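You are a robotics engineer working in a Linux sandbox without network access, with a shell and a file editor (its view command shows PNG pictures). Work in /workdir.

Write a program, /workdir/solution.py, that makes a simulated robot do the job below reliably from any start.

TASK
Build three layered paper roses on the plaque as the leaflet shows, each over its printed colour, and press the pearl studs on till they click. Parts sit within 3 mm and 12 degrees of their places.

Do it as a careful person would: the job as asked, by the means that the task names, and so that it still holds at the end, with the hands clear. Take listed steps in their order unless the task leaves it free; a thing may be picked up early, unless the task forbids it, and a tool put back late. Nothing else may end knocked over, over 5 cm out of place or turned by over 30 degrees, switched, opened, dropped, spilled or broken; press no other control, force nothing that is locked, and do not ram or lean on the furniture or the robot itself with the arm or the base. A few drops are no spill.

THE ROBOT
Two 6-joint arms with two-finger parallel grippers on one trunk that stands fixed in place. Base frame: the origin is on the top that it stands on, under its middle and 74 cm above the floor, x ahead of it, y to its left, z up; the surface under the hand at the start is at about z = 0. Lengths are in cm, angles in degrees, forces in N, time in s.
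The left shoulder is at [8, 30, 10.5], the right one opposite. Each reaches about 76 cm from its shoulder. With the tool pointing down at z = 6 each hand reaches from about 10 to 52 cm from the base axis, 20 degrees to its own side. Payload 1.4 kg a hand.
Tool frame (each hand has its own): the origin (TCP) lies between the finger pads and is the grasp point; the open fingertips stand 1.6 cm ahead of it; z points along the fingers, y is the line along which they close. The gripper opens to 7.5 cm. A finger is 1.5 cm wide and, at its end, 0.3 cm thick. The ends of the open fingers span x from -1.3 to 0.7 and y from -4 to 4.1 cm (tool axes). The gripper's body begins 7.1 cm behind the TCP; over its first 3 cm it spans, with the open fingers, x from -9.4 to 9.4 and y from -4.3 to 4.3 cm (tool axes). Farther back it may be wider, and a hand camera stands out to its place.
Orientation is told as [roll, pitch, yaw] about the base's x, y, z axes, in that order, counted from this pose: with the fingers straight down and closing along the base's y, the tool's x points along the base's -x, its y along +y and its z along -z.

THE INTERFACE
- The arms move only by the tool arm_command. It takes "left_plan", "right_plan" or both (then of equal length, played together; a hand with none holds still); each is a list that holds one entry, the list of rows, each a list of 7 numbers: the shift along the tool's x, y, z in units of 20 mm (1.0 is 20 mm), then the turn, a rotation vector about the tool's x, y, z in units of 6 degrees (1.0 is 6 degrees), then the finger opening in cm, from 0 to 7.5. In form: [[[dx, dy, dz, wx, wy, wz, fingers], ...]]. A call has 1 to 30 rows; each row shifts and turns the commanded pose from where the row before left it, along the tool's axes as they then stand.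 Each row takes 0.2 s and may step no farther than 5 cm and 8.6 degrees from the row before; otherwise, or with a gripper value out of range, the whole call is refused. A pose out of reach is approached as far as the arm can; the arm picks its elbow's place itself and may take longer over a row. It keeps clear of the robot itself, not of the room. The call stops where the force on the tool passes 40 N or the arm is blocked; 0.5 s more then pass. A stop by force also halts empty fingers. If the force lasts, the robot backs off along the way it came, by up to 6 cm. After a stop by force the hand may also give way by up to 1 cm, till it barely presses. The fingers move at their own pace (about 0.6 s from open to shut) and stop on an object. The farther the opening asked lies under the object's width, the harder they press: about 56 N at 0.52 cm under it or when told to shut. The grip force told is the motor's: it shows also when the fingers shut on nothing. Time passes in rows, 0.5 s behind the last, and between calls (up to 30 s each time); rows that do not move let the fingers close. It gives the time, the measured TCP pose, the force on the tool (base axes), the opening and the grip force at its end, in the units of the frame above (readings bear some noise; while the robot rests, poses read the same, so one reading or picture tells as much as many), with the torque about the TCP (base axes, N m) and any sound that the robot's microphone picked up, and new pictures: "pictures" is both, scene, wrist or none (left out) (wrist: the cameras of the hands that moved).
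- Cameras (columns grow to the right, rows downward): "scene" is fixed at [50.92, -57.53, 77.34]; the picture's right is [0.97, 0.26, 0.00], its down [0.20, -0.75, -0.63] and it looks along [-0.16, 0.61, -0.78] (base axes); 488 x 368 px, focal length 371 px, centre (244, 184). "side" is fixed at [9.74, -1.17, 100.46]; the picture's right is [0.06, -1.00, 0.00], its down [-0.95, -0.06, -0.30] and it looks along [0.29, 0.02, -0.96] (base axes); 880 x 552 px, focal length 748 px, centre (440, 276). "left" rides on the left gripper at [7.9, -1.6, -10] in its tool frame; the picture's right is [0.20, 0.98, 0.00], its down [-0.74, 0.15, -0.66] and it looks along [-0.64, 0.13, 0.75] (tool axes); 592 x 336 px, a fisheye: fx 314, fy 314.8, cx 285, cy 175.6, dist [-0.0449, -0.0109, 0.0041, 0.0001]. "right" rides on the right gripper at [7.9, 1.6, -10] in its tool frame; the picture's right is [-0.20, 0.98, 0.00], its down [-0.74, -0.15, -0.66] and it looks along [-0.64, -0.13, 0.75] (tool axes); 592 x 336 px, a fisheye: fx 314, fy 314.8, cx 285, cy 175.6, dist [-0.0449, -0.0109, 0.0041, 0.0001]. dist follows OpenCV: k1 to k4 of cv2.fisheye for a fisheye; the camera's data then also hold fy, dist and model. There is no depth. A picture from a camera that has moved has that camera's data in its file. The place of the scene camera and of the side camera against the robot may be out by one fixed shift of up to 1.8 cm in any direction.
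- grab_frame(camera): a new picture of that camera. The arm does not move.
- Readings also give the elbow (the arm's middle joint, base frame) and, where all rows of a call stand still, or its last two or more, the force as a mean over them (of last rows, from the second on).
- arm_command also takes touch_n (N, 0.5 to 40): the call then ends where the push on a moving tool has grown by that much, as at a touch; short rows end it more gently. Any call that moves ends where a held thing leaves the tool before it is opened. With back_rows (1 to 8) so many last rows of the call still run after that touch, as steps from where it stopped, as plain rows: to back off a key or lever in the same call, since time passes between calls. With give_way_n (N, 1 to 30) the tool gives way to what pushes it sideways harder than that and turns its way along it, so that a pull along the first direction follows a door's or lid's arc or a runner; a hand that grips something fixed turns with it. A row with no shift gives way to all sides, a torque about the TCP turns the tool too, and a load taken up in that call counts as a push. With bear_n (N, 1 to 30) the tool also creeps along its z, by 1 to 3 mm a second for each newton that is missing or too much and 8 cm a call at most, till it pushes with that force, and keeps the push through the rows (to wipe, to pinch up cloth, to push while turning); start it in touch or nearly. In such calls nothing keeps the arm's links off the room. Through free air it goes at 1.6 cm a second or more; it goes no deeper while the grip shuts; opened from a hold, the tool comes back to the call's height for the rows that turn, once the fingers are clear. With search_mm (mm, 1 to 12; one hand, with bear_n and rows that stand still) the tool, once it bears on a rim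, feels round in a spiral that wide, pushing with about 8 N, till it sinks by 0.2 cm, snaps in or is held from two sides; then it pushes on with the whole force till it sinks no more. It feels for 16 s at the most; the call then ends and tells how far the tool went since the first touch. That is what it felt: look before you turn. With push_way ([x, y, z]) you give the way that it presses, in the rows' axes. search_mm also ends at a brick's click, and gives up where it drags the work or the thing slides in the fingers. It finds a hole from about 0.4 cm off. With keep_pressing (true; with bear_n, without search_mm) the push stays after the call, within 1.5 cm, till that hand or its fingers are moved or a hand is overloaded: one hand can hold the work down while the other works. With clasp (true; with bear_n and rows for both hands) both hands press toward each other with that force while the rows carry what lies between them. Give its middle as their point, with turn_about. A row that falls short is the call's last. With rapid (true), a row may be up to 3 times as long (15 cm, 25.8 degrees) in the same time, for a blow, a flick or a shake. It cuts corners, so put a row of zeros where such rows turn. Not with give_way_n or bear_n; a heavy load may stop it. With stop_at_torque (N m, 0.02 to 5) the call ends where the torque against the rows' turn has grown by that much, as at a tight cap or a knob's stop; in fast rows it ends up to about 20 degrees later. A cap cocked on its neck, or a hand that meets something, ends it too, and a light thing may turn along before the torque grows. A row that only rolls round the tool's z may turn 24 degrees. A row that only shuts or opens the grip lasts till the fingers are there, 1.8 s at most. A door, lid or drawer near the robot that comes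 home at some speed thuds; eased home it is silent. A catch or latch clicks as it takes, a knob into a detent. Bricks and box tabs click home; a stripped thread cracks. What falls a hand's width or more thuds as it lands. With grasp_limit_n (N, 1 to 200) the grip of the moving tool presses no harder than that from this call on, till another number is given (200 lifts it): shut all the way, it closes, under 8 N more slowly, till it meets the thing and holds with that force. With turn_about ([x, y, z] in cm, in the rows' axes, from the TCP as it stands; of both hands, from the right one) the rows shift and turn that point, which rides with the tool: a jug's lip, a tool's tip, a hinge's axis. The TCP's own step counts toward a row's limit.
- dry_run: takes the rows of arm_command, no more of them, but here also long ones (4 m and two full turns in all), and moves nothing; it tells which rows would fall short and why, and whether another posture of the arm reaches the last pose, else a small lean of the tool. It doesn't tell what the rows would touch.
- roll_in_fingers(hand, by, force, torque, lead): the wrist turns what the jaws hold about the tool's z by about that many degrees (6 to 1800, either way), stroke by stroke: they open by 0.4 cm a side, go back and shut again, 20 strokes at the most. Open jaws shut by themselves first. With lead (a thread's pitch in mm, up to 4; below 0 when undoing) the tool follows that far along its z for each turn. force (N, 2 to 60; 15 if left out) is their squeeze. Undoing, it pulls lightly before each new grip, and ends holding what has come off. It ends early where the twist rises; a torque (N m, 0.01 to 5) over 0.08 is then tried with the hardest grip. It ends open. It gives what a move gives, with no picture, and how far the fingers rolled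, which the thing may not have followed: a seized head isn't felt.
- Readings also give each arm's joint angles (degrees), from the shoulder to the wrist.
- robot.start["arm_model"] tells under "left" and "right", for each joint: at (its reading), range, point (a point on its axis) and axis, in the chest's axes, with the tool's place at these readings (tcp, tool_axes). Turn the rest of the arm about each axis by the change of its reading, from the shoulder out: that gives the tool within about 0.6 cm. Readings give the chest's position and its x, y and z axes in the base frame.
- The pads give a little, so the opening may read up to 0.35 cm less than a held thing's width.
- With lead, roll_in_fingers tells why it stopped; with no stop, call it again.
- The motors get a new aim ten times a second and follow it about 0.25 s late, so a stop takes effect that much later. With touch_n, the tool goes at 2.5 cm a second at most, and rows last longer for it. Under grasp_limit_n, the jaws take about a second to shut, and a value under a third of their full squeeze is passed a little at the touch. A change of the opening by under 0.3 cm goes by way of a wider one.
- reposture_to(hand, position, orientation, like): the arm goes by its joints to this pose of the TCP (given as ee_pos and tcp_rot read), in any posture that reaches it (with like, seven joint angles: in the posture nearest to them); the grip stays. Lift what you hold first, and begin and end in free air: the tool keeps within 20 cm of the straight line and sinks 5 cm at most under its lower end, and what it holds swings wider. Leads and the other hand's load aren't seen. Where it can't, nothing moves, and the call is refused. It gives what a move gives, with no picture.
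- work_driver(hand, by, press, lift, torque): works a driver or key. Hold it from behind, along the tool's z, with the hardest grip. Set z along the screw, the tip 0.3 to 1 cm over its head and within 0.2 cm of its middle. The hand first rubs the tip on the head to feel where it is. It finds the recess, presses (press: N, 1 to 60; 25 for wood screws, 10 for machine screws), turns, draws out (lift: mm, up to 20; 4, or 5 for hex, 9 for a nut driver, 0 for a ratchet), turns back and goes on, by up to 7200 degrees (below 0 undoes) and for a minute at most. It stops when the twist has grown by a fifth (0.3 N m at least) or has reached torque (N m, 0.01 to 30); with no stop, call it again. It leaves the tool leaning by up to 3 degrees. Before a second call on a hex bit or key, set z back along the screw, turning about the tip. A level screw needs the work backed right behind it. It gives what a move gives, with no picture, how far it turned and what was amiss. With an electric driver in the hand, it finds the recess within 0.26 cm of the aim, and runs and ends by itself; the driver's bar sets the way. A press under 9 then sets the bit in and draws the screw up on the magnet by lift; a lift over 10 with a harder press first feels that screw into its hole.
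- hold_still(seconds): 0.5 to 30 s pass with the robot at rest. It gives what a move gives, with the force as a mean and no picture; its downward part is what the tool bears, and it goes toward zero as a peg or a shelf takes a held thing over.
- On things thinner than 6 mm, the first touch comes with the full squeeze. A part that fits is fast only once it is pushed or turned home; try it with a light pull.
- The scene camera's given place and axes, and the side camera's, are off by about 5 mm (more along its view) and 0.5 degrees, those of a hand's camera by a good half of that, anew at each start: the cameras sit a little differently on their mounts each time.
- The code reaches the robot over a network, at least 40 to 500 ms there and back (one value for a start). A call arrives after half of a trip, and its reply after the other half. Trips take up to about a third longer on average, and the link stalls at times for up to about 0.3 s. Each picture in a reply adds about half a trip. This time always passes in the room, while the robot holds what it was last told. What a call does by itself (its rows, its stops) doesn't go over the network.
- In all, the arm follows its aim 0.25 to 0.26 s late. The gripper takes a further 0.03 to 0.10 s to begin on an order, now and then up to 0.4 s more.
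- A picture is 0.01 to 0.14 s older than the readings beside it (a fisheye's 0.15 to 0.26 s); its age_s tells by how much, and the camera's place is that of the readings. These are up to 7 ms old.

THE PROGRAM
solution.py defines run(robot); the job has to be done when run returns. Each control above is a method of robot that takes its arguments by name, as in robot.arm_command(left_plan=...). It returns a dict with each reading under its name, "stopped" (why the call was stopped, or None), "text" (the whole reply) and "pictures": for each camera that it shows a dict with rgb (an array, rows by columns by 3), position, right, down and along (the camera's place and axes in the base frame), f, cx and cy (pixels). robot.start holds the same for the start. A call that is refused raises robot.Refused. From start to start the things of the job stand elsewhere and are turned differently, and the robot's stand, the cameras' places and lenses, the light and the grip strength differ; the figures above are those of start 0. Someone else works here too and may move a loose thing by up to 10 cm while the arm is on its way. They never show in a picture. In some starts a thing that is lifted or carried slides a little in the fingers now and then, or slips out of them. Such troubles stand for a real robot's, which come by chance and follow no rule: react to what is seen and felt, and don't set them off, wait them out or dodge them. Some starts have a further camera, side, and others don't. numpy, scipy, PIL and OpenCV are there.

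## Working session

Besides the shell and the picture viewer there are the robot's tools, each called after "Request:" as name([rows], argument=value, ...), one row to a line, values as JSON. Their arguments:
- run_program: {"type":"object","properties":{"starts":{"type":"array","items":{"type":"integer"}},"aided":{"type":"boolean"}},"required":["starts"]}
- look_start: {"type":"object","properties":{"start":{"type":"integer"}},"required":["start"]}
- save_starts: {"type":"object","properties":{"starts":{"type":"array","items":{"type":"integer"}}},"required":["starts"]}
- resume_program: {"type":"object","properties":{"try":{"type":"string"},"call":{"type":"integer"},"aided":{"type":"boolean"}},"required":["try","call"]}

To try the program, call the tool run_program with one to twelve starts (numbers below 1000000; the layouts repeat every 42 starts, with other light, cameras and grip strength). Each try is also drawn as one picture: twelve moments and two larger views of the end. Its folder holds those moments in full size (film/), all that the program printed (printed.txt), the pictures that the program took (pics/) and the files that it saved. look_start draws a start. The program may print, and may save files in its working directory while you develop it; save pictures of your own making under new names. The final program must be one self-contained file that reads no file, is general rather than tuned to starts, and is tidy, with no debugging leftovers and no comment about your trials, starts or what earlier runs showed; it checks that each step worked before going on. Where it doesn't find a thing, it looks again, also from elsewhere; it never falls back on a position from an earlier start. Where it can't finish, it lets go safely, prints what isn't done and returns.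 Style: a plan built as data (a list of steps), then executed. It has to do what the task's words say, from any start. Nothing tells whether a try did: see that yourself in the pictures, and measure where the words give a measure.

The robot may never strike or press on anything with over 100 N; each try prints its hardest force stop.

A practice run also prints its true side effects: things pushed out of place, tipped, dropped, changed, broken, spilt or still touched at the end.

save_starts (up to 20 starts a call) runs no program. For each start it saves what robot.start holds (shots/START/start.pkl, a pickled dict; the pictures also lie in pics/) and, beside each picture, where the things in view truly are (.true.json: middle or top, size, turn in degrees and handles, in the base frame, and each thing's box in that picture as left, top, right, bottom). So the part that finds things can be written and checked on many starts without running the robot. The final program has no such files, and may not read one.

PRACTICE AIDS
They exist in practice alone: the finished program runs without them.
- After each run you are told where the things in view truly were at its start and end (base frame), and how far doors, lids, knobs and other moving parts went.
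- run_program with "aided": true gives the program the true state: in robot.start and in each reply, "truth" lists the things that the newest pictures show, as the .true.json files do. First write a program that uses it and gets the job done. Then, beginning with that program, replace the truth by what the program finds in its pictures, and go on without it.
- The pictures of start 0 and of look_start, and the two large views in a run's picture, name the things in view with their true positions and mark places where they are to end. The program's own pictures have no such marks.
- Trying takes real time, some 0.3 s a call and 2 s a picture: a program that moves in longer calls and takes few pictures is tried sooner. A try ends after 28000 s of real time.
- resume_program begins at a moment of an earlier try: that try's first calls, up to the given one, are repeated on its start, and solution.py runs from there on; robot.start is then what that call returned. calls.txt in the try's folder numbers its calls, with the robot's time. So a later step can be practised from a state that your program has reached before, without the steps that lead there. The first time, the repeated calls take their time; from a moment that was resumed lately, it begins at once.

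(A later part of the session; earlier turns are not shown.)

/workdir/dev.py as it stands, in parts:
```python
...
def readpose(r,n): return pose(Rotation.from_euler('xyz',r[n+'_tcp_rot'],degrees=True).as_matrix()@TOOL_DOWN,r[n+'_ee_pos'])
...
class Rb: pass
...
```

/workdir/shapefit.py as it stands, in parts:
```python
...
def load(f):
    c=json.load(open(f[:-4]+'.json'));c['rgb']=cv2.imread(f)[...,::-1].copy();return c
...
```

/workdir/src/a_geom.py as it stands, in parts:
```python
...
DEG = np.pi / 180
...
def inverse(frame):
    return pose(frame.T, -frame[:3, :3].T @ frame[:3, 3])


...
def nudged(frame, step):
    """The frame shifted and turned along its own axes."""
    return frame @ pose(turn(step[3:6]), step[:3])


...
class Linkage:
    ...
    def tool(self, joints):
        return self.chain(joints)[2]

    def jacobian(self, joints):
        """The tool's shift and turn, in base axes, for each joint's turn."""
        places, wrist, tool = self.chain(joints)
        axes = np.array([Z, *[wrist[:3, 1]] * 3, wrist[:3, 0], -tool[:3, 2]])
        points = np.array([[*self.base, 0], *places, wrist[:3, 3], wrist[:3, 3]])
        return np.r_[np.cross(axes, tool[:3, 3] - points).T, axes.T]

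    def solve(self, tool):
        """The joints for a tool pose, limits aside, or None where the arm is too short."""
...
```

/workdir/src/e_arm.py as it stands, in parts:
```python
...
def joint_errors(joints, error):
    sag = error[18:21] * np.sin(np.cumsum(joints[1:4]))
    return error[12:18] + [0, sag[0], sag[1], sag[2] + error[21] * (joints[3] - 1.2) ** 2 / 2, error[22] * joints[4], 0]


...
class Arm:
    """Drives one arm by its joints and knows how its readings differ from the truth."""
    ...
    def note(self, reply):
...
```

```bash
cd /workdir && for s in 19 20 36; do echo == $s; n=$(grep -n "no way there" runs/023_start$s/trace.txt | head -1 | cut -d: -f1); sed -n "$((n-14)),$((n+1))p" runs/023_start$s/trace.txt | cut -c1-330; done
```

```text
== 19
#452 MOUNT medium purple
#455   choose right cost 5.5 tilt -28 spin 7 direct 0 4.3 [57.15 -4.34  0.00] lean 0
#459   choose right cost 5.5 tilt -28 spin 11 direct 0 4.3 [58.02 -4.11  0.07] lean 1
#468   !! pick_up the fingers missed it
#471   choose right cost 5.3 tilt 22 spin 112 direct 0 4.3 [58.02 -4.11  0.07] lean 1
#474   search medium purple [58.02 -4.11  0.07]
#481   choose right cost 5.7 tilt 32 spin -108 direct 0 4.3 [57.64 -4.45  0.00] lean 0
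#484   search medium purple [57.64 -4.45  0.00]
#489   choose right cost 5.7 tilt -28 spin -34 direct 0 4.3 [57.07 -4.52  0.00] lean 0
#492   search medium purple [57.07 -4.52  0.00]
#493       dry_run ['right hand would fall short: row 5 (row 5: joint 4 at its end (1 is at the shoulder); short by 2.1 cm and 8.0 degrees; no clear posture reaches the last pose from here; it does with the tool turned by']
#494       dry_run ['right hand would fall short: row 10, 11, 12, 13, 14, 15 (row 10: joint 4 at its end (1 is at the shoulder); short by 2.4 cm and 11.0 degrees; no clear posture reaches the last pose from here; it does ']
#495       dry_run ['right hand would fall short: row 10, 11, 12, 13, 14, 15 (row 10: joint 4 at its end (1 is at the shoulder); short by 2.7 cm and 13.0 degrees; no clear posture reaches the last pose from here; it does ']
#496       dry_run ['right hand would fall short: row 5, 6, 7, 8, 9, 10, 11, 12, 13, 14, 15 (row 5: joint 4 at its end (1 is at the shoulder); short by 1.9 cm and 2.0 degrees; no clear posture reaches the last pose from h']
#496   !! travel the right arm has no way there
#496   search medium purple [57.07 -4.52  0.00]
== 20
#367       tip [-0.56  0.45 -0.79] sd [ 0.01  0.01  0.02] true [ 0.70  0.11  0.80] [-0.5, -0.6, 0.7]
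#370     held [-0.27 -0.03  2.37] lean 2 z 4.13 0.94 5.54
#370       tip [-0.04  0.10 -0.13] sd [ 0.02  0.01  0.02] true [ 0.08 -0.06  0.10] [-5.9, 5.8, -2.4]
#381     held [-0.37 -0.02  2.29] lean 3 z 3.99 0.99 5.54
#381       tip [-0.36  0.32  0.03] sd [ 0.02  0.01  0.02] true [ 0.50  0.01  0.00] [1.6, -3.2, 1.9]
#385     held [-0.51 -0.05  2.05] lean 9 z 3.45 0.97 5.54
#385       tip [-0.08  0.02  0.50] sd [ 0.02  0.01  0.02] true [ 0.08 -0.06 -0.60] [-14.3, 12.4, -4.0]
#390     rim 0.95 2
#390   =>  None (array([ 0.00,  0.00, -0.00]), 0, 1)
#390 MOUNT large purple
#391       dry_run ['left hand would fall short: row 2, 3, 4, 5 (row 2: joint 4 at its end (1 is at the shoulder); short by 1.3 cm and 1.0 degrees; no clear posture reaches the last pose from here; it does with the tool t']
#392       dry_run ['left hand would fall short: row 8, 9, 10, 11, 12, 13, 14, 15 (row 8: joint 4 at its end (1 is at the shoulder); short by 1.1 cm and 1.0 degrees; no clear posture reaches the last pose from here; it do']
#393       dry_run ['left hand would fall short: row 8, 9, 10, 11, 12, 13, 14, 15 (row 8: joint 4 at its end (1 is at the shoulder); short by 7.1 cm and 4.0 degrees; no clear posture reaches the last pose from here; it do']
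#394       dry_run ['left hand would fall short: row 6, 7, 8, 9, 10, 11, 12, 13, 14, 15 (row 6: joint 4 at its end (1 is at the shoulder); short by 10.4 cm and 7.0 degrees; no clear posture reaches the last pose from here']
#394   !! travel the left arm has no way there
#395       dry_run ['left hand would fall short: row 2, 3, 4, 5 (row 2: joint 4 at its end (1 is at the shoulder); short by 1.3 cm and 1.0 degrees; no clear posture reaches the last pose from here; it does with the tool t']
== 36
#865       dry_run ["right hand would fall short: row 15, 16, 17, 18, 19, 20, 21, 22, 23, 24, 25, 26, 27, 28, 29, 30 (row 15: the arm would meet the robot's body; short by 2.6 cm and 1.0 degrees; no clear posture reaches "]
#866       dry_run ["right hand would fall short: row 24, 25, 26, 27, 28, 29, 30 (row 24: the arm would meet the robot's body; short by 1.0 cm and 0.0 degrees; another posture of the arm reaches the last pose)"]
#867       dry_run ["right hand would fall short: row 15, 16, 17, 18, 19, 20, 21, 22, 23, 24, 25, 26, 27, 28, 29, 30 (row 15: the arm would meet the robot's body; short by 2.5 cm and 3.0 degrees; no clear posture reaches "]
#868       dry_run ["right hand would fall short: row 15, 16, 17, 18, 19, 20, 21, 22, 23, 24, 25, 26, 27, 28, 29, 30 (row 15: the arm would meet the robot's body; short by 2.6 cm and 2.0 degrees; no clear posture reaches "]
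#869       dry_run ["right hand would fall short: row 15, 16, 17, 18, 19, 20, 21, 22, 23, 24, 25, 26, 27, 28, 29, 30 (row 15: the arm would meet the robot's body; short by 1.5 cm and 1.0 degrees; no clear posture reaches "]
#870       dry_run ["right hand would fall short: row 15, 16, 17, 18, 19, 20, 21, 22, 23, 24, 25, 26, 27, 28, 29, 30 (row 15: the arm would meet the robot's body; short by 1.4 cm and 2.0 degrees; no clear posture reaches "]
#871       dry_run ["right hand would fall short: row 15, 16, 17, 18, 19, 20, 21, 22, 23, 24, 25, 26, 27, 28, 29, 30 (row 15: the arm would meet the robot's body; short by 2.9 cm and 3.0 degrees; no clear posture reaches "]
#872       dry_run ["right hand would fall short: row 19, 20, 21, 22, 23, 24, 25, 26, 27, 28, 29, 30 (row 19: the arm would meet the robot's body; short by 0.4 cm and 0.0 degrees; no clear posture reaches the last pose fr"]
#873   choose left cost 8.3 tilt -36 spin -48 direct 0 3.1 [ 13.52 -25.30   0.00] lean 0
#877   search small pink [ 13.52 -25.30   0.00]
#881       dry_run ['left hand would fall short: row 5 (row 5: joint 4 at its end (1 is at the shoulder); short by 3.6 cm and 12.0 degrees; no clear posture reaches the last pose from here; it does with the tool turned by']
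#882       dry_run ['left hand would fall short: row 10, 11, 12, 13, 14, 15 (row 10: joint 4 at its end (1 is at the shoulder); short by 4.5 cm and 16.0 degrees; no clear posture reaches the last pose from here; it does w']
#883       dry_run ['left hand would fall short: row 9, 10, 11, 12, 13, 14, 15 (row 9: joint 4 at its end (1 is at the shoulder); short by 0.8 cm and 3.0 degrees; no clear posture reaches the last pose from here; it does ']
#884       dry_run ['left hand would fall short: row 6, 7, 8, 9, 10, 11, 12, 13, 14, 15 (row 6: joint 4 at its end (1 is at the shoulder); short by 15.5 cm and 45.0 degrees; no clear posture reaches the last pose from her']
#884   !! travel the left arm has no way there
#885       dry_run ['left hand would fall short: row 5 (row 5: joint 4 at its end (1 is at the shoulder); short by 3.6 cm and 12.0 degrees; no clear posture reaches the last pose from here; it does with the tool turned by']
```

```bash
cd /workdir && cat t25.py; echo ----; cat jl.py; echo ----; cat steps.py; grep -v "dry_run" runs/023_start20/trace.txt | grep -n "arm_command\|reposture" | head -20
```

```text
from dev import *
np.set_printoptions(precision=1,suppress=True,linewidth=220,floatmode='fixed',sign=' ')
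for d in sorted(glob.glob(sys.argv[1])):
  LOG,s=pickle.load(open(d+'/log.pkl','rb'));rb=Rb();rb.start=s;A={n:Arm(rb,n) for n in ('left','right')}
  C={n:readpose(s,n) for n in A};J={n:A[n].joints for n in A};O={n:[] for n in A}
  for i,l in enumerate(LOG):
    r=l['r']
    for n,a in A.items():
        if l['call']=='reposture_to' and l['kw']['hand']==n: C[n]=readpose(LOG[i-1]['r'],n)
        if l['call']=='arm_command' and n+'_plan' in l['kw']:
            P=C[n]
            for row in l['kw'][n+'_plan'][0]:
                if any(row[:6]): P=C[n]
                C[n]=nudged(C[n],np.array(row[:6])*np.repeat([2,6*DEG],3))
            a.note(r);q=a.linkage.solve(C[n]);p=a.linkage.solve(P)
            if q is None or p is None: continue
            w=np.sign(q-p);sl=(w*(a.joints-J[n])>1*DEG)&(not any(row[:6]))
            O[n].append([i+1,*np.where(sl,(q-a.joints-w*np.where(w>0,FRICTION_LAG[1],FRICTION_LAG[0]))/DEG,np.nan)]);J[n]=a.joints
  for n in A:
    o=np.array(O[n]);print(d[5:],n[0],' '.join('%d:%s'%(c[0,0],np.nanmedian(c[:,2:5],0)) for c in np.array_split(o,max(1,len(o)//45))))
----
from dev import *
np.set_printoptions(precision=1,suppress=True,linewidth=220,floatmode='fixed',sign=' ')
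d=glob.glob('runs/'+sys.argv[1])[0];A,V,LOG=replay(d,lambda n:0);s=pickle.load(open(d+'/log.pkl','rb'))[1]
C={n:readpose(s,n) for n in A};want=lambda n:any((int(a.split('-')[0])<=n<=int(a.split('-')[-1])) for a in sys.argv[2:]);J={n:np.zeros(6) for n in A};Q=dict(J)
for i,l in enumerate(LOG):
    r=l['r']
    for n,a in A.items():
        if l['call']=='reposture_to' and l['kw']['hand']==n: C[n]=readpose(r,n)
        if l['call']=='arm_command' and n+'_plan' in l['kw']:
            for row in l['kw'][n+'_plan'][0]: C[n]=nudged(C[n],np.array(row[:6])*np.repeat([2,6*DEG],3))
            a.note(r);q=a.linkage.solve(C[n])
            if q is None: continue
            if want(i+1): print(i+1,len(l['kw'][n+'_plan'][0]),'tip',carry(a.tool,Z*1.6),'dcmd',(q-Q[n])/DEG,'dj',(a.joints-J[n])/DEG,'lead',(q-a.joints)/DEG)
            J[n],Q[n]=a.joints,q
----
from dev import *
np.set_printoptions(precision=2,suppress=True,linewidth=220,floatmode='fixed',sign=' ')
d=glob.glob('runs/'+sys.argv[1])[0];A,V,LOG=replay(d,lambda n:0)
for rng in sys.argv[2:]:
    a,b=map(int,rng.split('-'));arm=A[[l for l in LOG[:b] if 'arm' in l][-1]['arm']];ref=None;print()
    for i in range(a-1,b):
        l=LOG[i];r=l['r']
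        if 'left_ee_pos' in r:
            arm.note(r);tip=carry(arm.tool,Z*FINGERTIP)
            if ref is None: ref=tip;R=arm.tool[:3,:3];j0=arm.joints
            rows=l['kw'].get(arm.name+'_plan',[[[0]*7]])[0]
            print(i+1,l['call'][:5],len(rows),'open %.2f w %.2f'%(rows[-1][6],arm.width),'tip(tool axes)',(tip-ref)@R,'z %.2f'%tip[2],'dj',(arm.joints-j0)/DEG,r[arm.name+'_force'],r.get('heard',''),(r['stopped'] or '')[:60])
        else: print(i+1,l['call'])
65:#221       arm_command ["right hand out of reach, approached as far as the arm can: row 1 (row 1: the arm would meet the robot's body; short by 0.5 cm and 0.0 degrees)"]
66:#224       arm_command ["right hand out of reach, approached as far as the arm can: row 1 (row 1: the arm would meet the robot's body; short by 0.9 cm and 1.0 degrees)"]
67:#227       arm_command ["right hand out of reach, approached as far as the arm can: row 1 (row 1: the arm would meet the robot's body; short by 0.4 cm and 1.0 degrees)"]
```

```bash
cd /workdir && python3 - <<'E'
import pickle
LOG,s=pickle.load(open('runs/023_start20/log.pkl','rb'))
print(LOG[390]['r']['text'][:1500])
print(LOG[388]['call'],LOG[388]['r']['text'][:1500])
print({k:v for k,v in LOG[390]['r'].items() if k not in('text','truth')})
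print(s['arm_model']['left']['range'])
E
```

```text
left hand would fall short: row 2, 3, 4, 5 (row 2: joint 4 at its end (1 is at the shoulder); short by 1.3 cm and 1.0 degrees; no clear posture reaches the last pose from here; it does with the tool turned by [14.0, 5.0, 2.0] degrees about the base axes)
arm_command clock: 623.8
left_ee_pos: [32.65, -11.54, 10.21]
left_tcp_rot: [-8.8, 14.6, 30.6]
left_force: [-1.7, 0.0, -4.7]
left_mean force: [-1.87, 0.42, -4.31]
left_wrist_torque: [-0.29, -0.4, 0.11]
left_grip_width: 6.34
left_gripper_force: 0.0
left_joint angles: [47.1, 50.8, 0.0, 41.2, 82.3, 74.0, 79.6]
left_elbow: [21.3, 13.61, 27.19]
right_ee_pos: [17.23, -54.46, 23.89]
right_tcp_rot: [0.2, -16.9, -65.6]
right_force: [0.6, 0.1, 0.5]
right_mean force: [0.19, -0.43, -0.21]
right_wrist_torque: [-0.07, 0.04, 0.02]
right_grip_width: 2.01
right_gripper_force: 0.1
right_joint angles: [-65.5, -0.9, 0.0, 78.2, 85.8, 89.8, 0.1]
right_elbow: [6.71, -31.4, 36.9]
left joints allow a turn about the tool's z of: [0.0, -30.0]
chest position: [0.01, 0.0, 10.5]
chest axes: [[1.0, 0.0, 0.0], [0.0, 1.0, 0.0], [0.0, 0.0, 1.0]]
{'stopped': None, 'left hand would fall short': 'row 2, 3, 4, 5 (row 2: joint 4 at its end (1 is at the shoulder); short by 1.3 cm and 1.0 degrees; no clear posture reaches the last pose from here; it does with the tool turned by [14.0, 5.0, 2.0] degrees about the base axes)', 'pictures': {}}
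[[-148.0, 173.0], [-88.0, 118.0], [0.0, 0.0], [2.0, 175.0], [-88.0, 88.0], [2.0, 178.0], [-118.0, 118.0]]
```

```bash
cd /workdir && python3 t25.py 'runs/023_start[123][096]' | cut -c1-600; cat > t29.py <<'E'
from dev import *
np.set_printoptions(precision=1,suppress=True,linewidth=220,floatmode='fixed',sign=' ')
for d,n,k in (('runs/023_start20','left',391),):
  LOG,s=pickle.load(open(d+'/log.pkl','rb'));rb=Rb();rb.start=s;a=Arm(rb,n)
  C=readpose(s,n)
  for i,l in enumerate(LOG[:k]):
    if l['call']=='reposture_to' and l['kw']['hand']==n: C=readpose(LOG[i-1]['r'],n);print('rep',i+1)
    if l['call']=='arm_command' and n+'_plan' in l['kw']:
        for row in l['kw'][n+'_plan'][0]: C=nudged(C,np.array(row[:6])*np.repeat([2,6*DEG],3))
        a.note(l['r'])
  D=np.eye(4)
  for row in LOG[k-1]['kw'][n+'_plan'][0]:
    D=nudged(D,np.array(row[:6])*np.repeat([2,6*DEG],3))
    print('from cmd',a.linkage.solve(C@D)/DEG,'from meas',a.linkage.solve(a.read@D)/DEG)
  aim=a.linkage.solve(a.linkage.tool(np.radians([65*a.linkage.side,0,80,85,0,0]))@inverse(D))
  print('aim',aim/DEG,'\ncmd',a.linkage.solve(C)/DEG,'\njoints',a.joints/DEG)
E
python3 t29.py; python3 jl.py 023_start20 340-390 | cut -c1-200
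```

```text
023_start19 l 1:[ 0.1 -0.1  0.3] 122:[ 0.1  0.1 -0.4] 199:[ 0.0 -0.0  0.3] 278:[ 0.1 -0.3  0.2] 381:[ 0.2 -0.6  0.3]
023_start19 r 2:[ 0.0 -0.0  0.2]
023_start20 l 1:[-0.0 -0.1  0.1] 128:[ 0.0 -0.3  0.3] 308:[ 0.1 -0.1  0.1]
023_start20 r 2:[-0.2  0.2 -0.2]
023_start36 l 1:[ 0.2 -0.2  0.0] 183:[-0.1 -0.2 -0.1] 255:[-0.0  0.0  0.0] 349:[-0.2  0.1  0.0] 427:[ 0.2  0.3  0.1]
023_start36 r 2:[-0.3  0.2  0.1] 451:[-0.5 -1.4  1.0] 532:[-0.4 -0.9  0.7]
from cmd [-24.1  40.6  44.8  89.6 -13.1  62.9] from meas [-25.2  38.8  52.6  80.5 -12.9  64.4]
from cmd [-1.8 31.2 51.6 89.9 -9.1 47.1] from meas [-3.0 27.4 62.9 79.5 -9.8 48.9]
from cmd [20.5 21.6 58.4 90.1 -5.2 31.4] from meas [19.4 16.5 72.4 79.1 -6.8 33.2]
from cmd [42.7 11.8 65.5 90.1 -1.6 15.7] from meas [42.1  5.9 81.1 79.2 -3.8 17.2]
from cmd [ 64.9   1.9  73.0  89.7   1.9   0.1] from meas [65.2 -4.3 89.2 79.7 -0.8  0.8]
aim [-46.9  49.2  40.3  85.8 -16.9  78.7] 
cmd [-46.5  50.0  37.9  89.2 -17.2  78.8] 
joints [-47.1  50.7  41.3  82.3 -16.0  79.6]
340 4 tip [32.1 -9.3  5.5] dcmd [-3.3 -0.2  3.9  1.0  1.9  3.2] dj [-3.2  0.9  1.7  0.9  0.1  2.8] lead [-0.1  0.8 -0.2  4.6  1.0  1.0]
341 3 tip [32.5 -9.3  5.9] dcmd [ 0.9 -2.5 -1.4  0.7  0.0 -0.4] dj [ 0.3 -0.4 -0.3 -0.2  0.1  0.1] lead [ 0.4 -1.3 -1.3  5.5  0.9  0.5]
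342 3 tip [32.0 -9.1  5.7] dcmd [-0.8 -0.2  1.1  0.3 -0.4 -0.6] dj [-0.3  0.0  0.7  0.4 -0.2 -0.1] lead [-0.1 -1.5 -0.9  5.4  0.7 -0.1]
343 3 tip [32.7 -9.4  6.6] dcmd [ 0.8 -0.0 -1.8 -0.4  0.1  0.1] dj [ 0.3 -0.4 -1.4 -0.4  0.2 -0.0] lead [ 0.4 -1.1 -1.3  5.3  0.7  0.0]
344 3 tip [33.0 -9.7  6.9] dcmd [-0.0  1.0  0.0 -2.3 -0.8  0.1] dj [ 0.1  0.1 -1.0 -0.1 -0.1 -0.0] lead [ 0.3 -0.1 -0.3  3.1 -0.1  0.1]
346 4 tip [32.9 -9.7  6.9] dcmd [-0.0  0.0 -0.0  2.4 -0.3 -0.0] dj [ 0.0 -0.1  0.2  0.0 -0.1  0.1] lead [ 0.3 -0.0 -0.5  5.5 -0.3  0.0]
347 4 tip [32.8 -9.5  6.7] dcmd [-0.0  0.0 -0.0  1.1  0.1 -0.0] dj [-0.0 -0.0  0.7 -0.0  0.0 -0.0] lead [ 0.3 -0.0 -1.2  6.7 -0.2  0.0]
348 4 tip [32.3 -9.0  5.8] dcmd [-0.0  0.0 -0.0  0.8 -0.2 -0.0] dj [ 0.0  0.3  1.5  0.5 -0.0 -0.0] lead [ 0.3 -0.3 -2.6  6.9 -0.4  0.1]
349 3 tip [32.9 -9.5  6.6] dcmd [ 0.0 -0.0  0.0 -5.9 -0.1  0.0] dj [ 0.1 -0.5 -1.1 -0.9  0.1  0.1] lead [ 0.2  0.1 -1.5  1.9 -0.6  0.0]
350 4 tip [32.8 -9.5  5.7] dcmd [-0.0  2.7  1.0 -0.5 -0.0 -0.0] dj [-0.0  1.3 -0.2 -0.0 -0.1 -0.0] lead [ 0.2  1.6 -0.4  1.5 -0.5  0.1]
351 3 tip [32.7 -9.4  5.4] dcmd [-0.0  0.4  0.1 -0.1 -0.0 -0.0] dj [-0.0  0.1  0.5 -0.1 -0.0 -0.0] lead [ 0.2  1.8 -0.8  1.5 -0.5  0.1]
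353 3 tip [32.6 -9.3  5.3] dcmd [-0.0  0.0 -0.0  2.7 -0.9 -0.0] dj [ 0.0 -0.1  0.3  0.1 -0.2  0.0] lead [ 0.2  1.9 -1.1  4.1 -1.2  0.0]
354 3 tip [32.4 -9.2  5.1] dcmd [-0.0  0.0 -0.0  0.5 -0.0 -0.0] dj [-0.0  0.3  0.0  0.4 -0.1 -0.1] lead [ 0.2  1.6 -1.1  4.2 -1.1  0.1]
355 3 tip [32.5 -9.2  5.1] dcmd [-0.0  0.0 -0.0  0.1  0.4 -0.0] dj [ 0.0 -0.1  0.2 -0.1  0.0  0.1] lead [ 0.2  1.6 -1.3  4.5 -0.7  0.0]
356 3 tip [32.5 -9.2  5.1] dcmd [-0.0 -0.0  0.0  0.1 -0.3 -0.0] dj [-0.0  0.0 -0.1  0.0  0.0  0.0] lead [ 0.2  1.6 -1.3  4.6 -1.0  0.0]
357 3 tip [32.4 -9.2  5.1] dcmd [-0.0  0.0 -0.0  0.1 -0.1 -0.0] dj [ 0.0 -0.0  0.1 -0.0 -0.2 -0.0] lead [ 0.2  1.7 -1.4  4.8 -0.9  0.0]
358 3 tip [32.4 -9.2  5.1] dcmd [-0.0  0.0 -0.0  0.1  0.7 -0.0] dj [-0.0  0.0 -0.1  0.1  0.1  0.0] lead [ 0.2  1.6 -1.3  4.8 -0.3  0.0]
359 3 tip [32.4 -9.2  5.1] dcmd [-0.0  0.0 -0.0  0.1  0.2 -0.0] dj [ 0.0  0.1 -0.2  0.2  0.0 -0.0] lead [ 0.2  1.5 -1.0  4.7 -0.1  0.0]
360 3 tip [32.4 -9.2  5.1] dcmd [-0.0  0.0 -0.0  0.1  0.0 -0.0] dj [ 0.0 -0.0  0.1 -0.1 -0.0 -0.0] lead [ 0.2  1.5 -1.1  4.9 -0.1  0.1]
362 3 tip [32.5 -9.1  5.2] dcmd [ 0.0 -2.6 -0.9  0.5  0.0  0.0] dj [ 0.1 -0.3  0.2 -0.0  0.1  0.1] lead [ 0.2 -0.8 -2.3  5.4 -0.2 -0.0]
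364 3 tip [32.8 -9.5  5.8] dcmd [ 0.0 -0.8 -0.3  0.1  0.0  0.0] dj [-0.0 -0.1 -1.5  0.0  0.0 -0.0] lead [ 0.2 -1.5 -1.1  5.5 -0.2  0.0]
365 3 tip [32.8 -9.5  5.7] dcmd [-0.0  3.1  1.1 -0.6 -0.0 -0.0] dj [ 0.0  0.2  0.1 -0.1 -0.2 -0.0] lead [ 0.1  1.5 -0.0  5.1  0.0  0.1]
366 3 tip [32.8 -9.5  5.6] dcmd [-0.0  0.2  0.1 -0.0 -0.0 -0.0] dj [ 0.0 -0.0  0.2 -0.1  0.0 -0.0] lead [ 0.1  1.7 -0.2  5.1 -0.0  0.1]
368 4 tip [32.3 -9.1  4.9] dcmd [-0.0 -0.0  0.0  1.0 -1.5 -0.0] dj [-0.0  0.1  1.5  0.2 -0.2  0.1] lead [ 0.1  1.5 -1.7  5.9 -1.2  0.0]
369 3 tip [32.3 -9.1  4.9] dcmd [ 0.0 -0.0  0.0 -0.9 -0.1  0.0] dj [ 0.0  0.0 -0.1 -0.0 -0.2  0.0] lead [ 0.1  1.5 -1.6  5.1 -1.1  0.0]
371 3 tip [32.3 -9.1  4.9] dcmd [-0.0  0.0 -0.0  0.1  1.1 -0.0] dj [ 0.0  0.0  0.0 -0.0 -0.0 -0.1] lead [ 0.1  1.5 -1.7  5.2  0.1  0.1]
372 3 tip [32.7 -9.5  5.1] dcmd [-0.0  0.0 -0.0  0.1  0.8 -0.0] dj [-0.0  0.4 -1.3 -0.2  0.1 -0.0] lead [ 0.1  1.1 -0.4  5.5  0.8  0.1]
373 4 tip [32.5 -9.3  4.9] dcmd [-0.0  0.0 -0.0  1.0  0.1 -0.0] dj [-0.0  0.3  0.1  0.4  0.1  0.1] lead [ 0.1  0.8 -0.5  6.2  0.8  0.0]
374 3 tip [31.9 -8.7  4.1] dcmd [-0.0  0.0 -0.0  0.6  0.0 -0.0] dj [ 0.0 -0.1  2.1  0.2 -0.1  0.2] lead [ 0.1  1.0 -2.6  6.5  0.9 -0.2]
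375 4 tip [32.7 -9.5  5.1] dcmd [ 0.0 -0.0  0.0 -7.3  0.0  0.0] dj [ 0.0 -0.5 -1.6 -1.1  0.2 -0.0] lead [ 0.1  1.4 -1.0  0.3  0.7 -0.1]
376 4 tip [32.7 -9.5  5.3] dcmd [-0.0  0.0 -0.0  4.3 -1.9 -0.0] dj [-0.0  0.2 -0.7  0.5 -0.2 -0.1] lead [ 0.1  1.2 -0.3  4.1 -0.9 -0.1]
377 4 tip [32.8 -9.6  5.2] dcmd [-0.0  0.0 -0.0  1.0  0.2 -0.0] dj [-0.0  0.3 -0.4 -0.1 -0.0  0.1] lead [ 0.1  1.0  0.1  5.3 -0.7 -0.2]
378 4 tip [32.5 -9.3  4.8] dcmd [-0.0  0.0 -0.0  1.3  1.1 -0.0] dj [ 0.1  0.1  0.9  0.2 -0.2 -0.0] lead [ 0.1  0.8 -0.9  6.4  0.6 -0.1]
379 3 tip [32.5 -9.3  4.7] dcmd [-0.0  0.6  0.2 -0.1 -0.0 -0.0] dj [ 0.0  0.0  0.0 -0.1 -0.0 -0.0] lead [ 0.0  1.4 -0.7  6.3  0.6 -0.1]
380 3 tip [32.5 -9.3  4.7] dcmd [-0.0  0.2  0.1 -0.0 -0.0 -0.0] dj [-0.0  0.0 -0.1  0.0  0.0  0.0] lead [ 0.1  1.6 -0.6  6.2  0.6 -0.1]
382 3 tip [32.4 -9.4  4.7] dcmd [-0.0  0.5  0.2  0.5 -1.3 -0.0] dj [ 0.0  0.2 -0.1  0.1 -0.4 -0.0] lead [ 0.0  1.9 -0.2  6.6 -0.3 -0.1]
383 3 tip [32.0 -9.1  4.2] dcmd [-0.0  0.4  0.1  0.4  1.3 -0.0] dj [ 0.0  0.2  1.2  0.2 -0.3 -0.1] lead [-0.0  2.2 -1.3  6.8  1.3 -0.1]
384 3 tip [32.3 -9.3  4.0] dcmd [ 0.0 -0.4 -0.1 -1.8  0.3  0.0] dj [-0.0  0.3 -0.2 -0.6  0.2 -0.0] lead [ 0.0  1.5 -1.2  5.7  1.4 -0.0]
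386 3 tip [32.4 -9.3  4.1] dcmd [ 0.3 -1.6  0.9 -3.3 -1.5  0.1] dj [ 0.1  0.0 -0.3  0.0 -0.0  0.1] lead [ 0.2 -0.1  0.0  2.4 -0.1  0.0]
387 4 tip [32.4 -9.3  4.1] dcmd [ 0.0  0.0  0.0  0.0  0.0  0.0] dj [ 0.0  0.1 -0.3  0.1 -0.0 -0.0] lead [ 0.2 -0.2  0.3  2.2 -0.1  0.0]
388 4 tip [32.4 -9.3  5.5] dcmd [ 0.0 -2.7 -0.9  1.8  0.0 -0.0] dj [-0.0 -1.6 -0.2  0.5  0.0 -0.0] lead [ 0.2 -1.3 -0.4  3.6 -0.1  0.0]
389 4 tip [ 33.1 -10.0   7.7] dcmd [ 0.5 -1.2 -5.0  2.9 -1.3 -0.9] dj [ 0.2 -1.7 -2.0 -0.4 -0.3 -0.0] lead [ 0.6 -0.8 -3.4  6.9 -1.2 -0.8]
```

```bash
cd /workdir && python3 jl.py 023_start20 300-340 | cut -c1-200; python3 - <<'E'
import pickle
LOG,s=pickle.load(open('runs/023_start20/log.pkl','rb'))
for i in list(range(332,352))+[373,374,375]:
    r=LOG[i]['r']
    if 'left_ee_pos' in r: print(i+1,r['left_joint angles'],r['left_force'],r['left_wrist_torque'],[l for l in r['text'].split('\n') if 'allow' in l or 'reach' in l])
E
```

```text
300 3 tip [30.2 -1.4  5.4] dcmd [-0.0 -0.0  0.0  0.3 -1.5 -0.0] dj [-0.0  0.0 -0.0 -0.1 -0.4  0.0] lead [ 0.1  1.2 -0.8 -0.7 -1.0 -0.1]
301 3 tip [30.2 -1.3  5.5] dcmd [-0.0  0.0 -0.0  0.8  2.0 -0.0] dj [ 0.0  0.1 -0.2  0.3  0.2 -0.0] lead [ 0.0  1.1 -0.7 -0.2  0.8 -0.1]
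302 3 tip [30.3 -1.3  5.5] dcmd [ 0.0 -0.0  0.0 -0.8  0.1  0.0] dj [ 0.0  0.0 -0.0 -0.1  0.1  0.0] lead [ 0.0  1.1 -0.6 -0.9  0.8 -0.1]
303 4 tip [30.2 -1.2  4.6] dcmd [-0.0  1.4  0.1 -0.0 -0.0 -0.0] dj [ 0.1  1.1  0.4 -0.3 -0.1 -0.1] lead [-0.0  1.3 -1.0 -0.6  0.9  0.0]
305 3 tip [30.3 -1.2  4.3] dcmd [-0.0  0.4  0.0 -0.5  0.1  0.0] dj [-0.0  0.3 -0.0 -0.2  0.0  0.1] lead [-0.0  1.4 -0.9 -0.9  0.9 -0.1]
307 3 tip [30.2 -1.2  4.4] dcmd [ 0.4 -0.9 -0.0  1.5 -1.1  0.1] dj [ 0.0  0.0 -0.1  0.3 -0.1 -0.0] lead [ 0.3  0.4 -0.8  0.4 -0.1  0.0]
308 4 tip [30.2 -1.2  4.4] dcmd [ 0.0  0.0  0.0  0.0  0.0  0.0] dj [ 0.0  0.0 -0.1  0.1  0.0 -0.0] lead [ 0.3  0.4 -0.7  0.3 -0.1  0.0]
309 4 tip [30.1 -1.0  5.0] dcmd [ 0.0 -3.0 -0.1  1.8 -0.0 -0.0] dj [ 0.1 -0.6 -0.3  0.9 -0.0  0.0] lead [ 0.3 -2.0 -0.6  1.2 -0.1 -0.0]
310 3 tip [30.2 -1.1  5.2] dcmd [ 0.0 -0.7 -0.0 -2.2 -0.6  0.0] dj [ 0.0 -0.4  0.1 -0.3 -0.0 -0.0] lead [ 0.2 -2.3 -0.7 -0.7 -0.6  0.0]
311 5 tip [30.6 -1.4  7.8] dcmd [ 0.4  4.4 -8.0  8.5  0.0 -0.4] dj [ 0.3  0.7 -7.5  5.6 -0.0 -0.0] lead [ 0.4  1.4 -1.2  2.3 -0.5 -0.4]
315 21 tip [ 41.3  22.6   6.9] dcmd [ 44.0 -29.0  42.8 -23.2  12.8  96.9] dj [ 43.9 -25.4  40.1 -19.4  11.2  95.7] lead [ 0.5 -2.1  1.5 -1.5  1.1  0.8]
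319 13 tip [ 40.6  23.4   7.0] dcmd [ -1.6  11.7 -13.4   7.2 -10.4 -72.2] dj [ -0.7   8.0 -10.3   4.3  -8.3 -70.4] lead [-0.5  1.5 -1.6  1.4 -1.0 -1.0]
323 13 tip [ 40.9  22.7   6.9] dcmd [ 11.1  -6.8  10.0  -3.4 -10.4  62.5] dj [ 10.1  -3.3   7.4  -0.9 -10.3  60.5] lead [ 0.5 -1.9  1.0 -1.0 -1.2  1.1]
326 5 tip [ 40.8  22.9   2.8] dcmd [ 0.5  4.4  7.3 -9.1 -0.2  0.2] dj [ 0.4  1.5  7.5 -8.9 -0.3  0.2] lead [ 0.5  1.0  0.8 -1.3 -1.1  1.0]
328 4 tip [ 40.7  22.8   1.7] dcmd [-0.0  1.7  0.6 -1.1 -0.2  0.1] dj [ 0.0  1.5  0.6 -1.0 -0.2  0.2] lead [ 0.5  1.3  0.8 -1.4 -1.1  1.0]
329 3 tip [ 40.8  22.8   1.4] dcmd [-0.0  0.5  0.0 -0.5 -0.1  0.0] dj [-0.0  0.5 -0.0 -0.4  0.0  0.0] lead [ 0.5  1.3  0.8 -1.5 -1.3  1.0]
330 3 tip [ 40.9  22.8   1.3] dcmd [-0.0  0.2  0.2 -0.2 -0.1 -0.1] dj [ 0.1  0.0  0.2 -0.6 -0.1  0.0] lead [ 0.5  1.4  0.8 -1.1 -1.3  0.9]
331 3 tip [ 40.7  22.7   1.2] dcmd [-0.0  0.0  0.3  0.3 -0.1 -0.4] dj [ 0.0 -0.0  0.5 -0.2 -0.4  0.0] lead [ 0.4  1.4  0.6 -0.6 -1.0  0.4]
332 3 tip [ 40.6  22.8   1.2] dcmd [ 0.0 -1.5 -0.6  1.1  0.8 -0.3] dj [ 0.0  0.1 -0.1  0.4  0.0 -0.1] lead [ 0.4 -0.1  0.2  0.1 -0.3  0.2]
333 8 tip [ 40.7  22.8   1.2] dcmd [ 0.0  0.0  0.0  0.0  0.0  0.0] dj [ 0.1 -0.1  0.0 -0.1  0.0  0.1] lead [ 0.3 -0.1  0.2  0.2 -0.3  0.1]
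335 7 tip [ 40.4  22.8   7.2] dcmd [ -0.2  -4.6 -10.4  13.5  -0.0   0.2] dj [-0.1 -3.3 -9.1 12.7 -0.0  0.0] lead [ 0.2 -1.3 -1.1  1.0 -0.3  0.3]
338 15 tip [34.8 -8.4  7.0] dcmd [-44.3  31.4 -47.0  15.1  -2.6  12.3] dj [-44.1  28.1 -45.7  11.5  -2.1  12.0] lead [-0.0  1.9 -2.4  4.6 -0.8  0.5]
340 4 tip [32.1 -9.3  5.5] dcmd [-3.3 -0.2  3.9  1.0  1.9  3.2] dj [-3.2  0.9  1.7  0.9  0.1  2.8] lead [-0.1  0.8 -0.2  4.6  1.0  1.0]
333 [0.8, 26.3, 0.0, 96.6, 57.7, 77.9, 64.7] [1.8, -1.2, 1.2] [0.07, 0.06, 0.0] ["left joints allow a turn about the tool's z of: [190.0, -50.0]"]
335 [0.8, 22.9, 0.0, 87.5, 70.4, 77.9, 64.8] [1.4, -0.5, -3.3] [0.02, -0.1, 0.0] ["left joints allow a turn about the tool's z of: [190.0, -50.0]"]
338 [44.9, 51.0, 0.0, 41.9, 81.9, 75.8, 76.8] [-9.9, 8.8, -5.0] [-0.18, -0.32, -0.08] ["left joints allow a turn about the tool's z of: [10.0, -40.0]"]
340 [48.1, 51.9, 0.0, 43.7, 82.7, 75.8, 79.6] [-0.6, 1.4, -0.2] [-0.33, -0.13, -0.07] ["left joints allow a turn about the tool's z of: [0.0, -30.0]"]
341 [47.7, 51.6, 0.0, 43.2, 82.7, 75.9, 79.6] [-3.6, 3.6, -4.6] [-0.4, -0.28, -0.07] ["left joints allow a turn about the tool's z of: [0.0, -30.0]"]
342 [48.0, 51.5, 0.0, 44.0, 83.0, 75.8, 79.6] [8.9, -9.0, 0.8] [-0.29, -0.22, 0.03] ["left joints allow a turn about the tool's z of: [0.0, -30.0]"]
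343 [47.7, 51.1, 0.0, 42.6, 82.6, 75.9, 79.6] [-2.8, 1.4, -4.2] [-0.37, -0.27, 0.02] ["left joints allow a turn about the tool's z of: [0.0, -30.0]"]
344 [47.7, 51.2, 0.0, 41.6, 82.5, 75.9, 79.6] [3.2, -4.6, 1.7] [-0.13, -0.15, 0.0] ["left joints allow a turn about the tool's z of: [10.0, -30.0]"]
346 [47.7, 51.2, 0.0, 41.7, 82.5, 75.8, 79.6] [0.0, -1.7, -0.7] [-0.31, -0.31, -0.02] ["left joints allow a turn about the tool's z of: [0.0, -30.0]"]
347 [47.7, 51.2, 0.0, 42.2, 82.7, 75.8, 79.6] [3.5, -4.5, -0.3] [-0.37, -0.33, -0.03] ["left joints allow a turn about the tool's z of: [0.0, -30.0]"]
348 [47.6, 51.3, 0.0, 44.1, 82.9, 75.7, 79.6] [6.8, -8.3, 1.0] [-0.24, -0.29, 0.04] ["left joints allow a turn about the tool's z of: [0.0, -30.0]"]
349 [47.6, 51.0, 0.0, 42.6, 82.3, 75.9, 79.6] [-2.0, 0.0, -1.8] [-0.06, -0.14, -0.04] ["left joints allow a turn about the tool's z of: [10.0, -30.0]"]
350 [47.6, 52.2, 0.0, 42.8, 82.1, 75.8, 79.6] [-1.3, 0.5, -0.1] [-0.03, -0.12, -0.03] ["left joints allow a turn about the tool's z of: [10.0, -30.0]"]
351 [47.6, 52.4, 0.0, 43.0, 82.1, 75.8, 79.6] [-5.4, 4.6, -0.1] [-0.08, -0.1, -0.03] ["left joints allow a turn about the tool's z of: [10.0, -30.0]"]
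374 [47.5, 53.1, 0.0, 45.1, 82.7, 74.9, 79.8] [3.2, -3.9, 1.4] [-0.15, -0.12, -0.05] ["left joints allow a turn about the tool's z of: [0.0, -30.0]"]
375 [47.4, 52.8, 0.0, 43.2, 81.9, 75.2, 79.8] [-9.1, 9.0, -2.5] [-0.1, 0.05, -0.01] ["left joints allow a turn about the tool's z of: [10.0, -30.0]"]
376 [47.4, 52.8, 0.0, 42.8, 82.2, 74.9, 79.8] [-7.8, 7.0, -3.0] [-0.27, -0.3, 0.05] ["left joints allow a turn about the tool's z of: [0.0, -30.0]"]
```

```bash
cd /workdir && cat > t30.py <<'E'
from dev import *
np.set_printoptions(precision=1,suppress=True,linewidth=220,floatmode='fixed',sign=' ')
for d in sorted(glob.glob('runs/'+sys.argv[1])):
  LOG,s=pickle.load(open(d+'/log.pkl','rb'));rb=Rb();rb.start=s;A={n:Arm(rb,n) for n in ('left','right')}
  for n,a in A.items():
    o=[];mx=0;err=[l['error'] for l in LOG if l.get('arm')==n and 'error' in l][-1]
    for i,l in enumerate(LOG):
        r=l['r']
        if l['call']=='arm_command' and n+'_plan' in l['kw']:
            a.note(r);J=a.linkage.jacobian(a.joints);tau=J[:3].T@np.array(r[n+'_force'])/100+J[3:].T@np.array(r[n+'_wrist_torque'])
            o.append([i+1,*a.joints/DEG,*tau])
    o=np.array(o);big=o[abs(o[:,10])>0.55]
    print(d[5:],n,'max pitch %.1f'%o[:,4].max(),'offs',joint_errors(np.radians([0,0,80,85,0,0]),err)[3]/DEG//.1/10,'tau95 %.2f'%np.percentile(abs(o[:,10]),80),len(big))
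    for b in big[::max(1,len(big)//4)]: print('     ',b[:7],'%.2f'%b[10])
E
python3 t30.py '02[23]*'
```

```text
Traceback (most recent call last):
  File "/workdir/t30.py", line 4, in <module>
    LOG,s=pickle.load(open(d+'/log.pkl','rb'));rb=Rb();rb.start=s;A={n:Arm(rb,n) for n in ('left','right')}
                      ~~~~^^^^^^^^^^^^^^^^^^^
FileNotFoundError: [Errno 2] No such file or directory: 'runs/022_start0/log.pkl'
```

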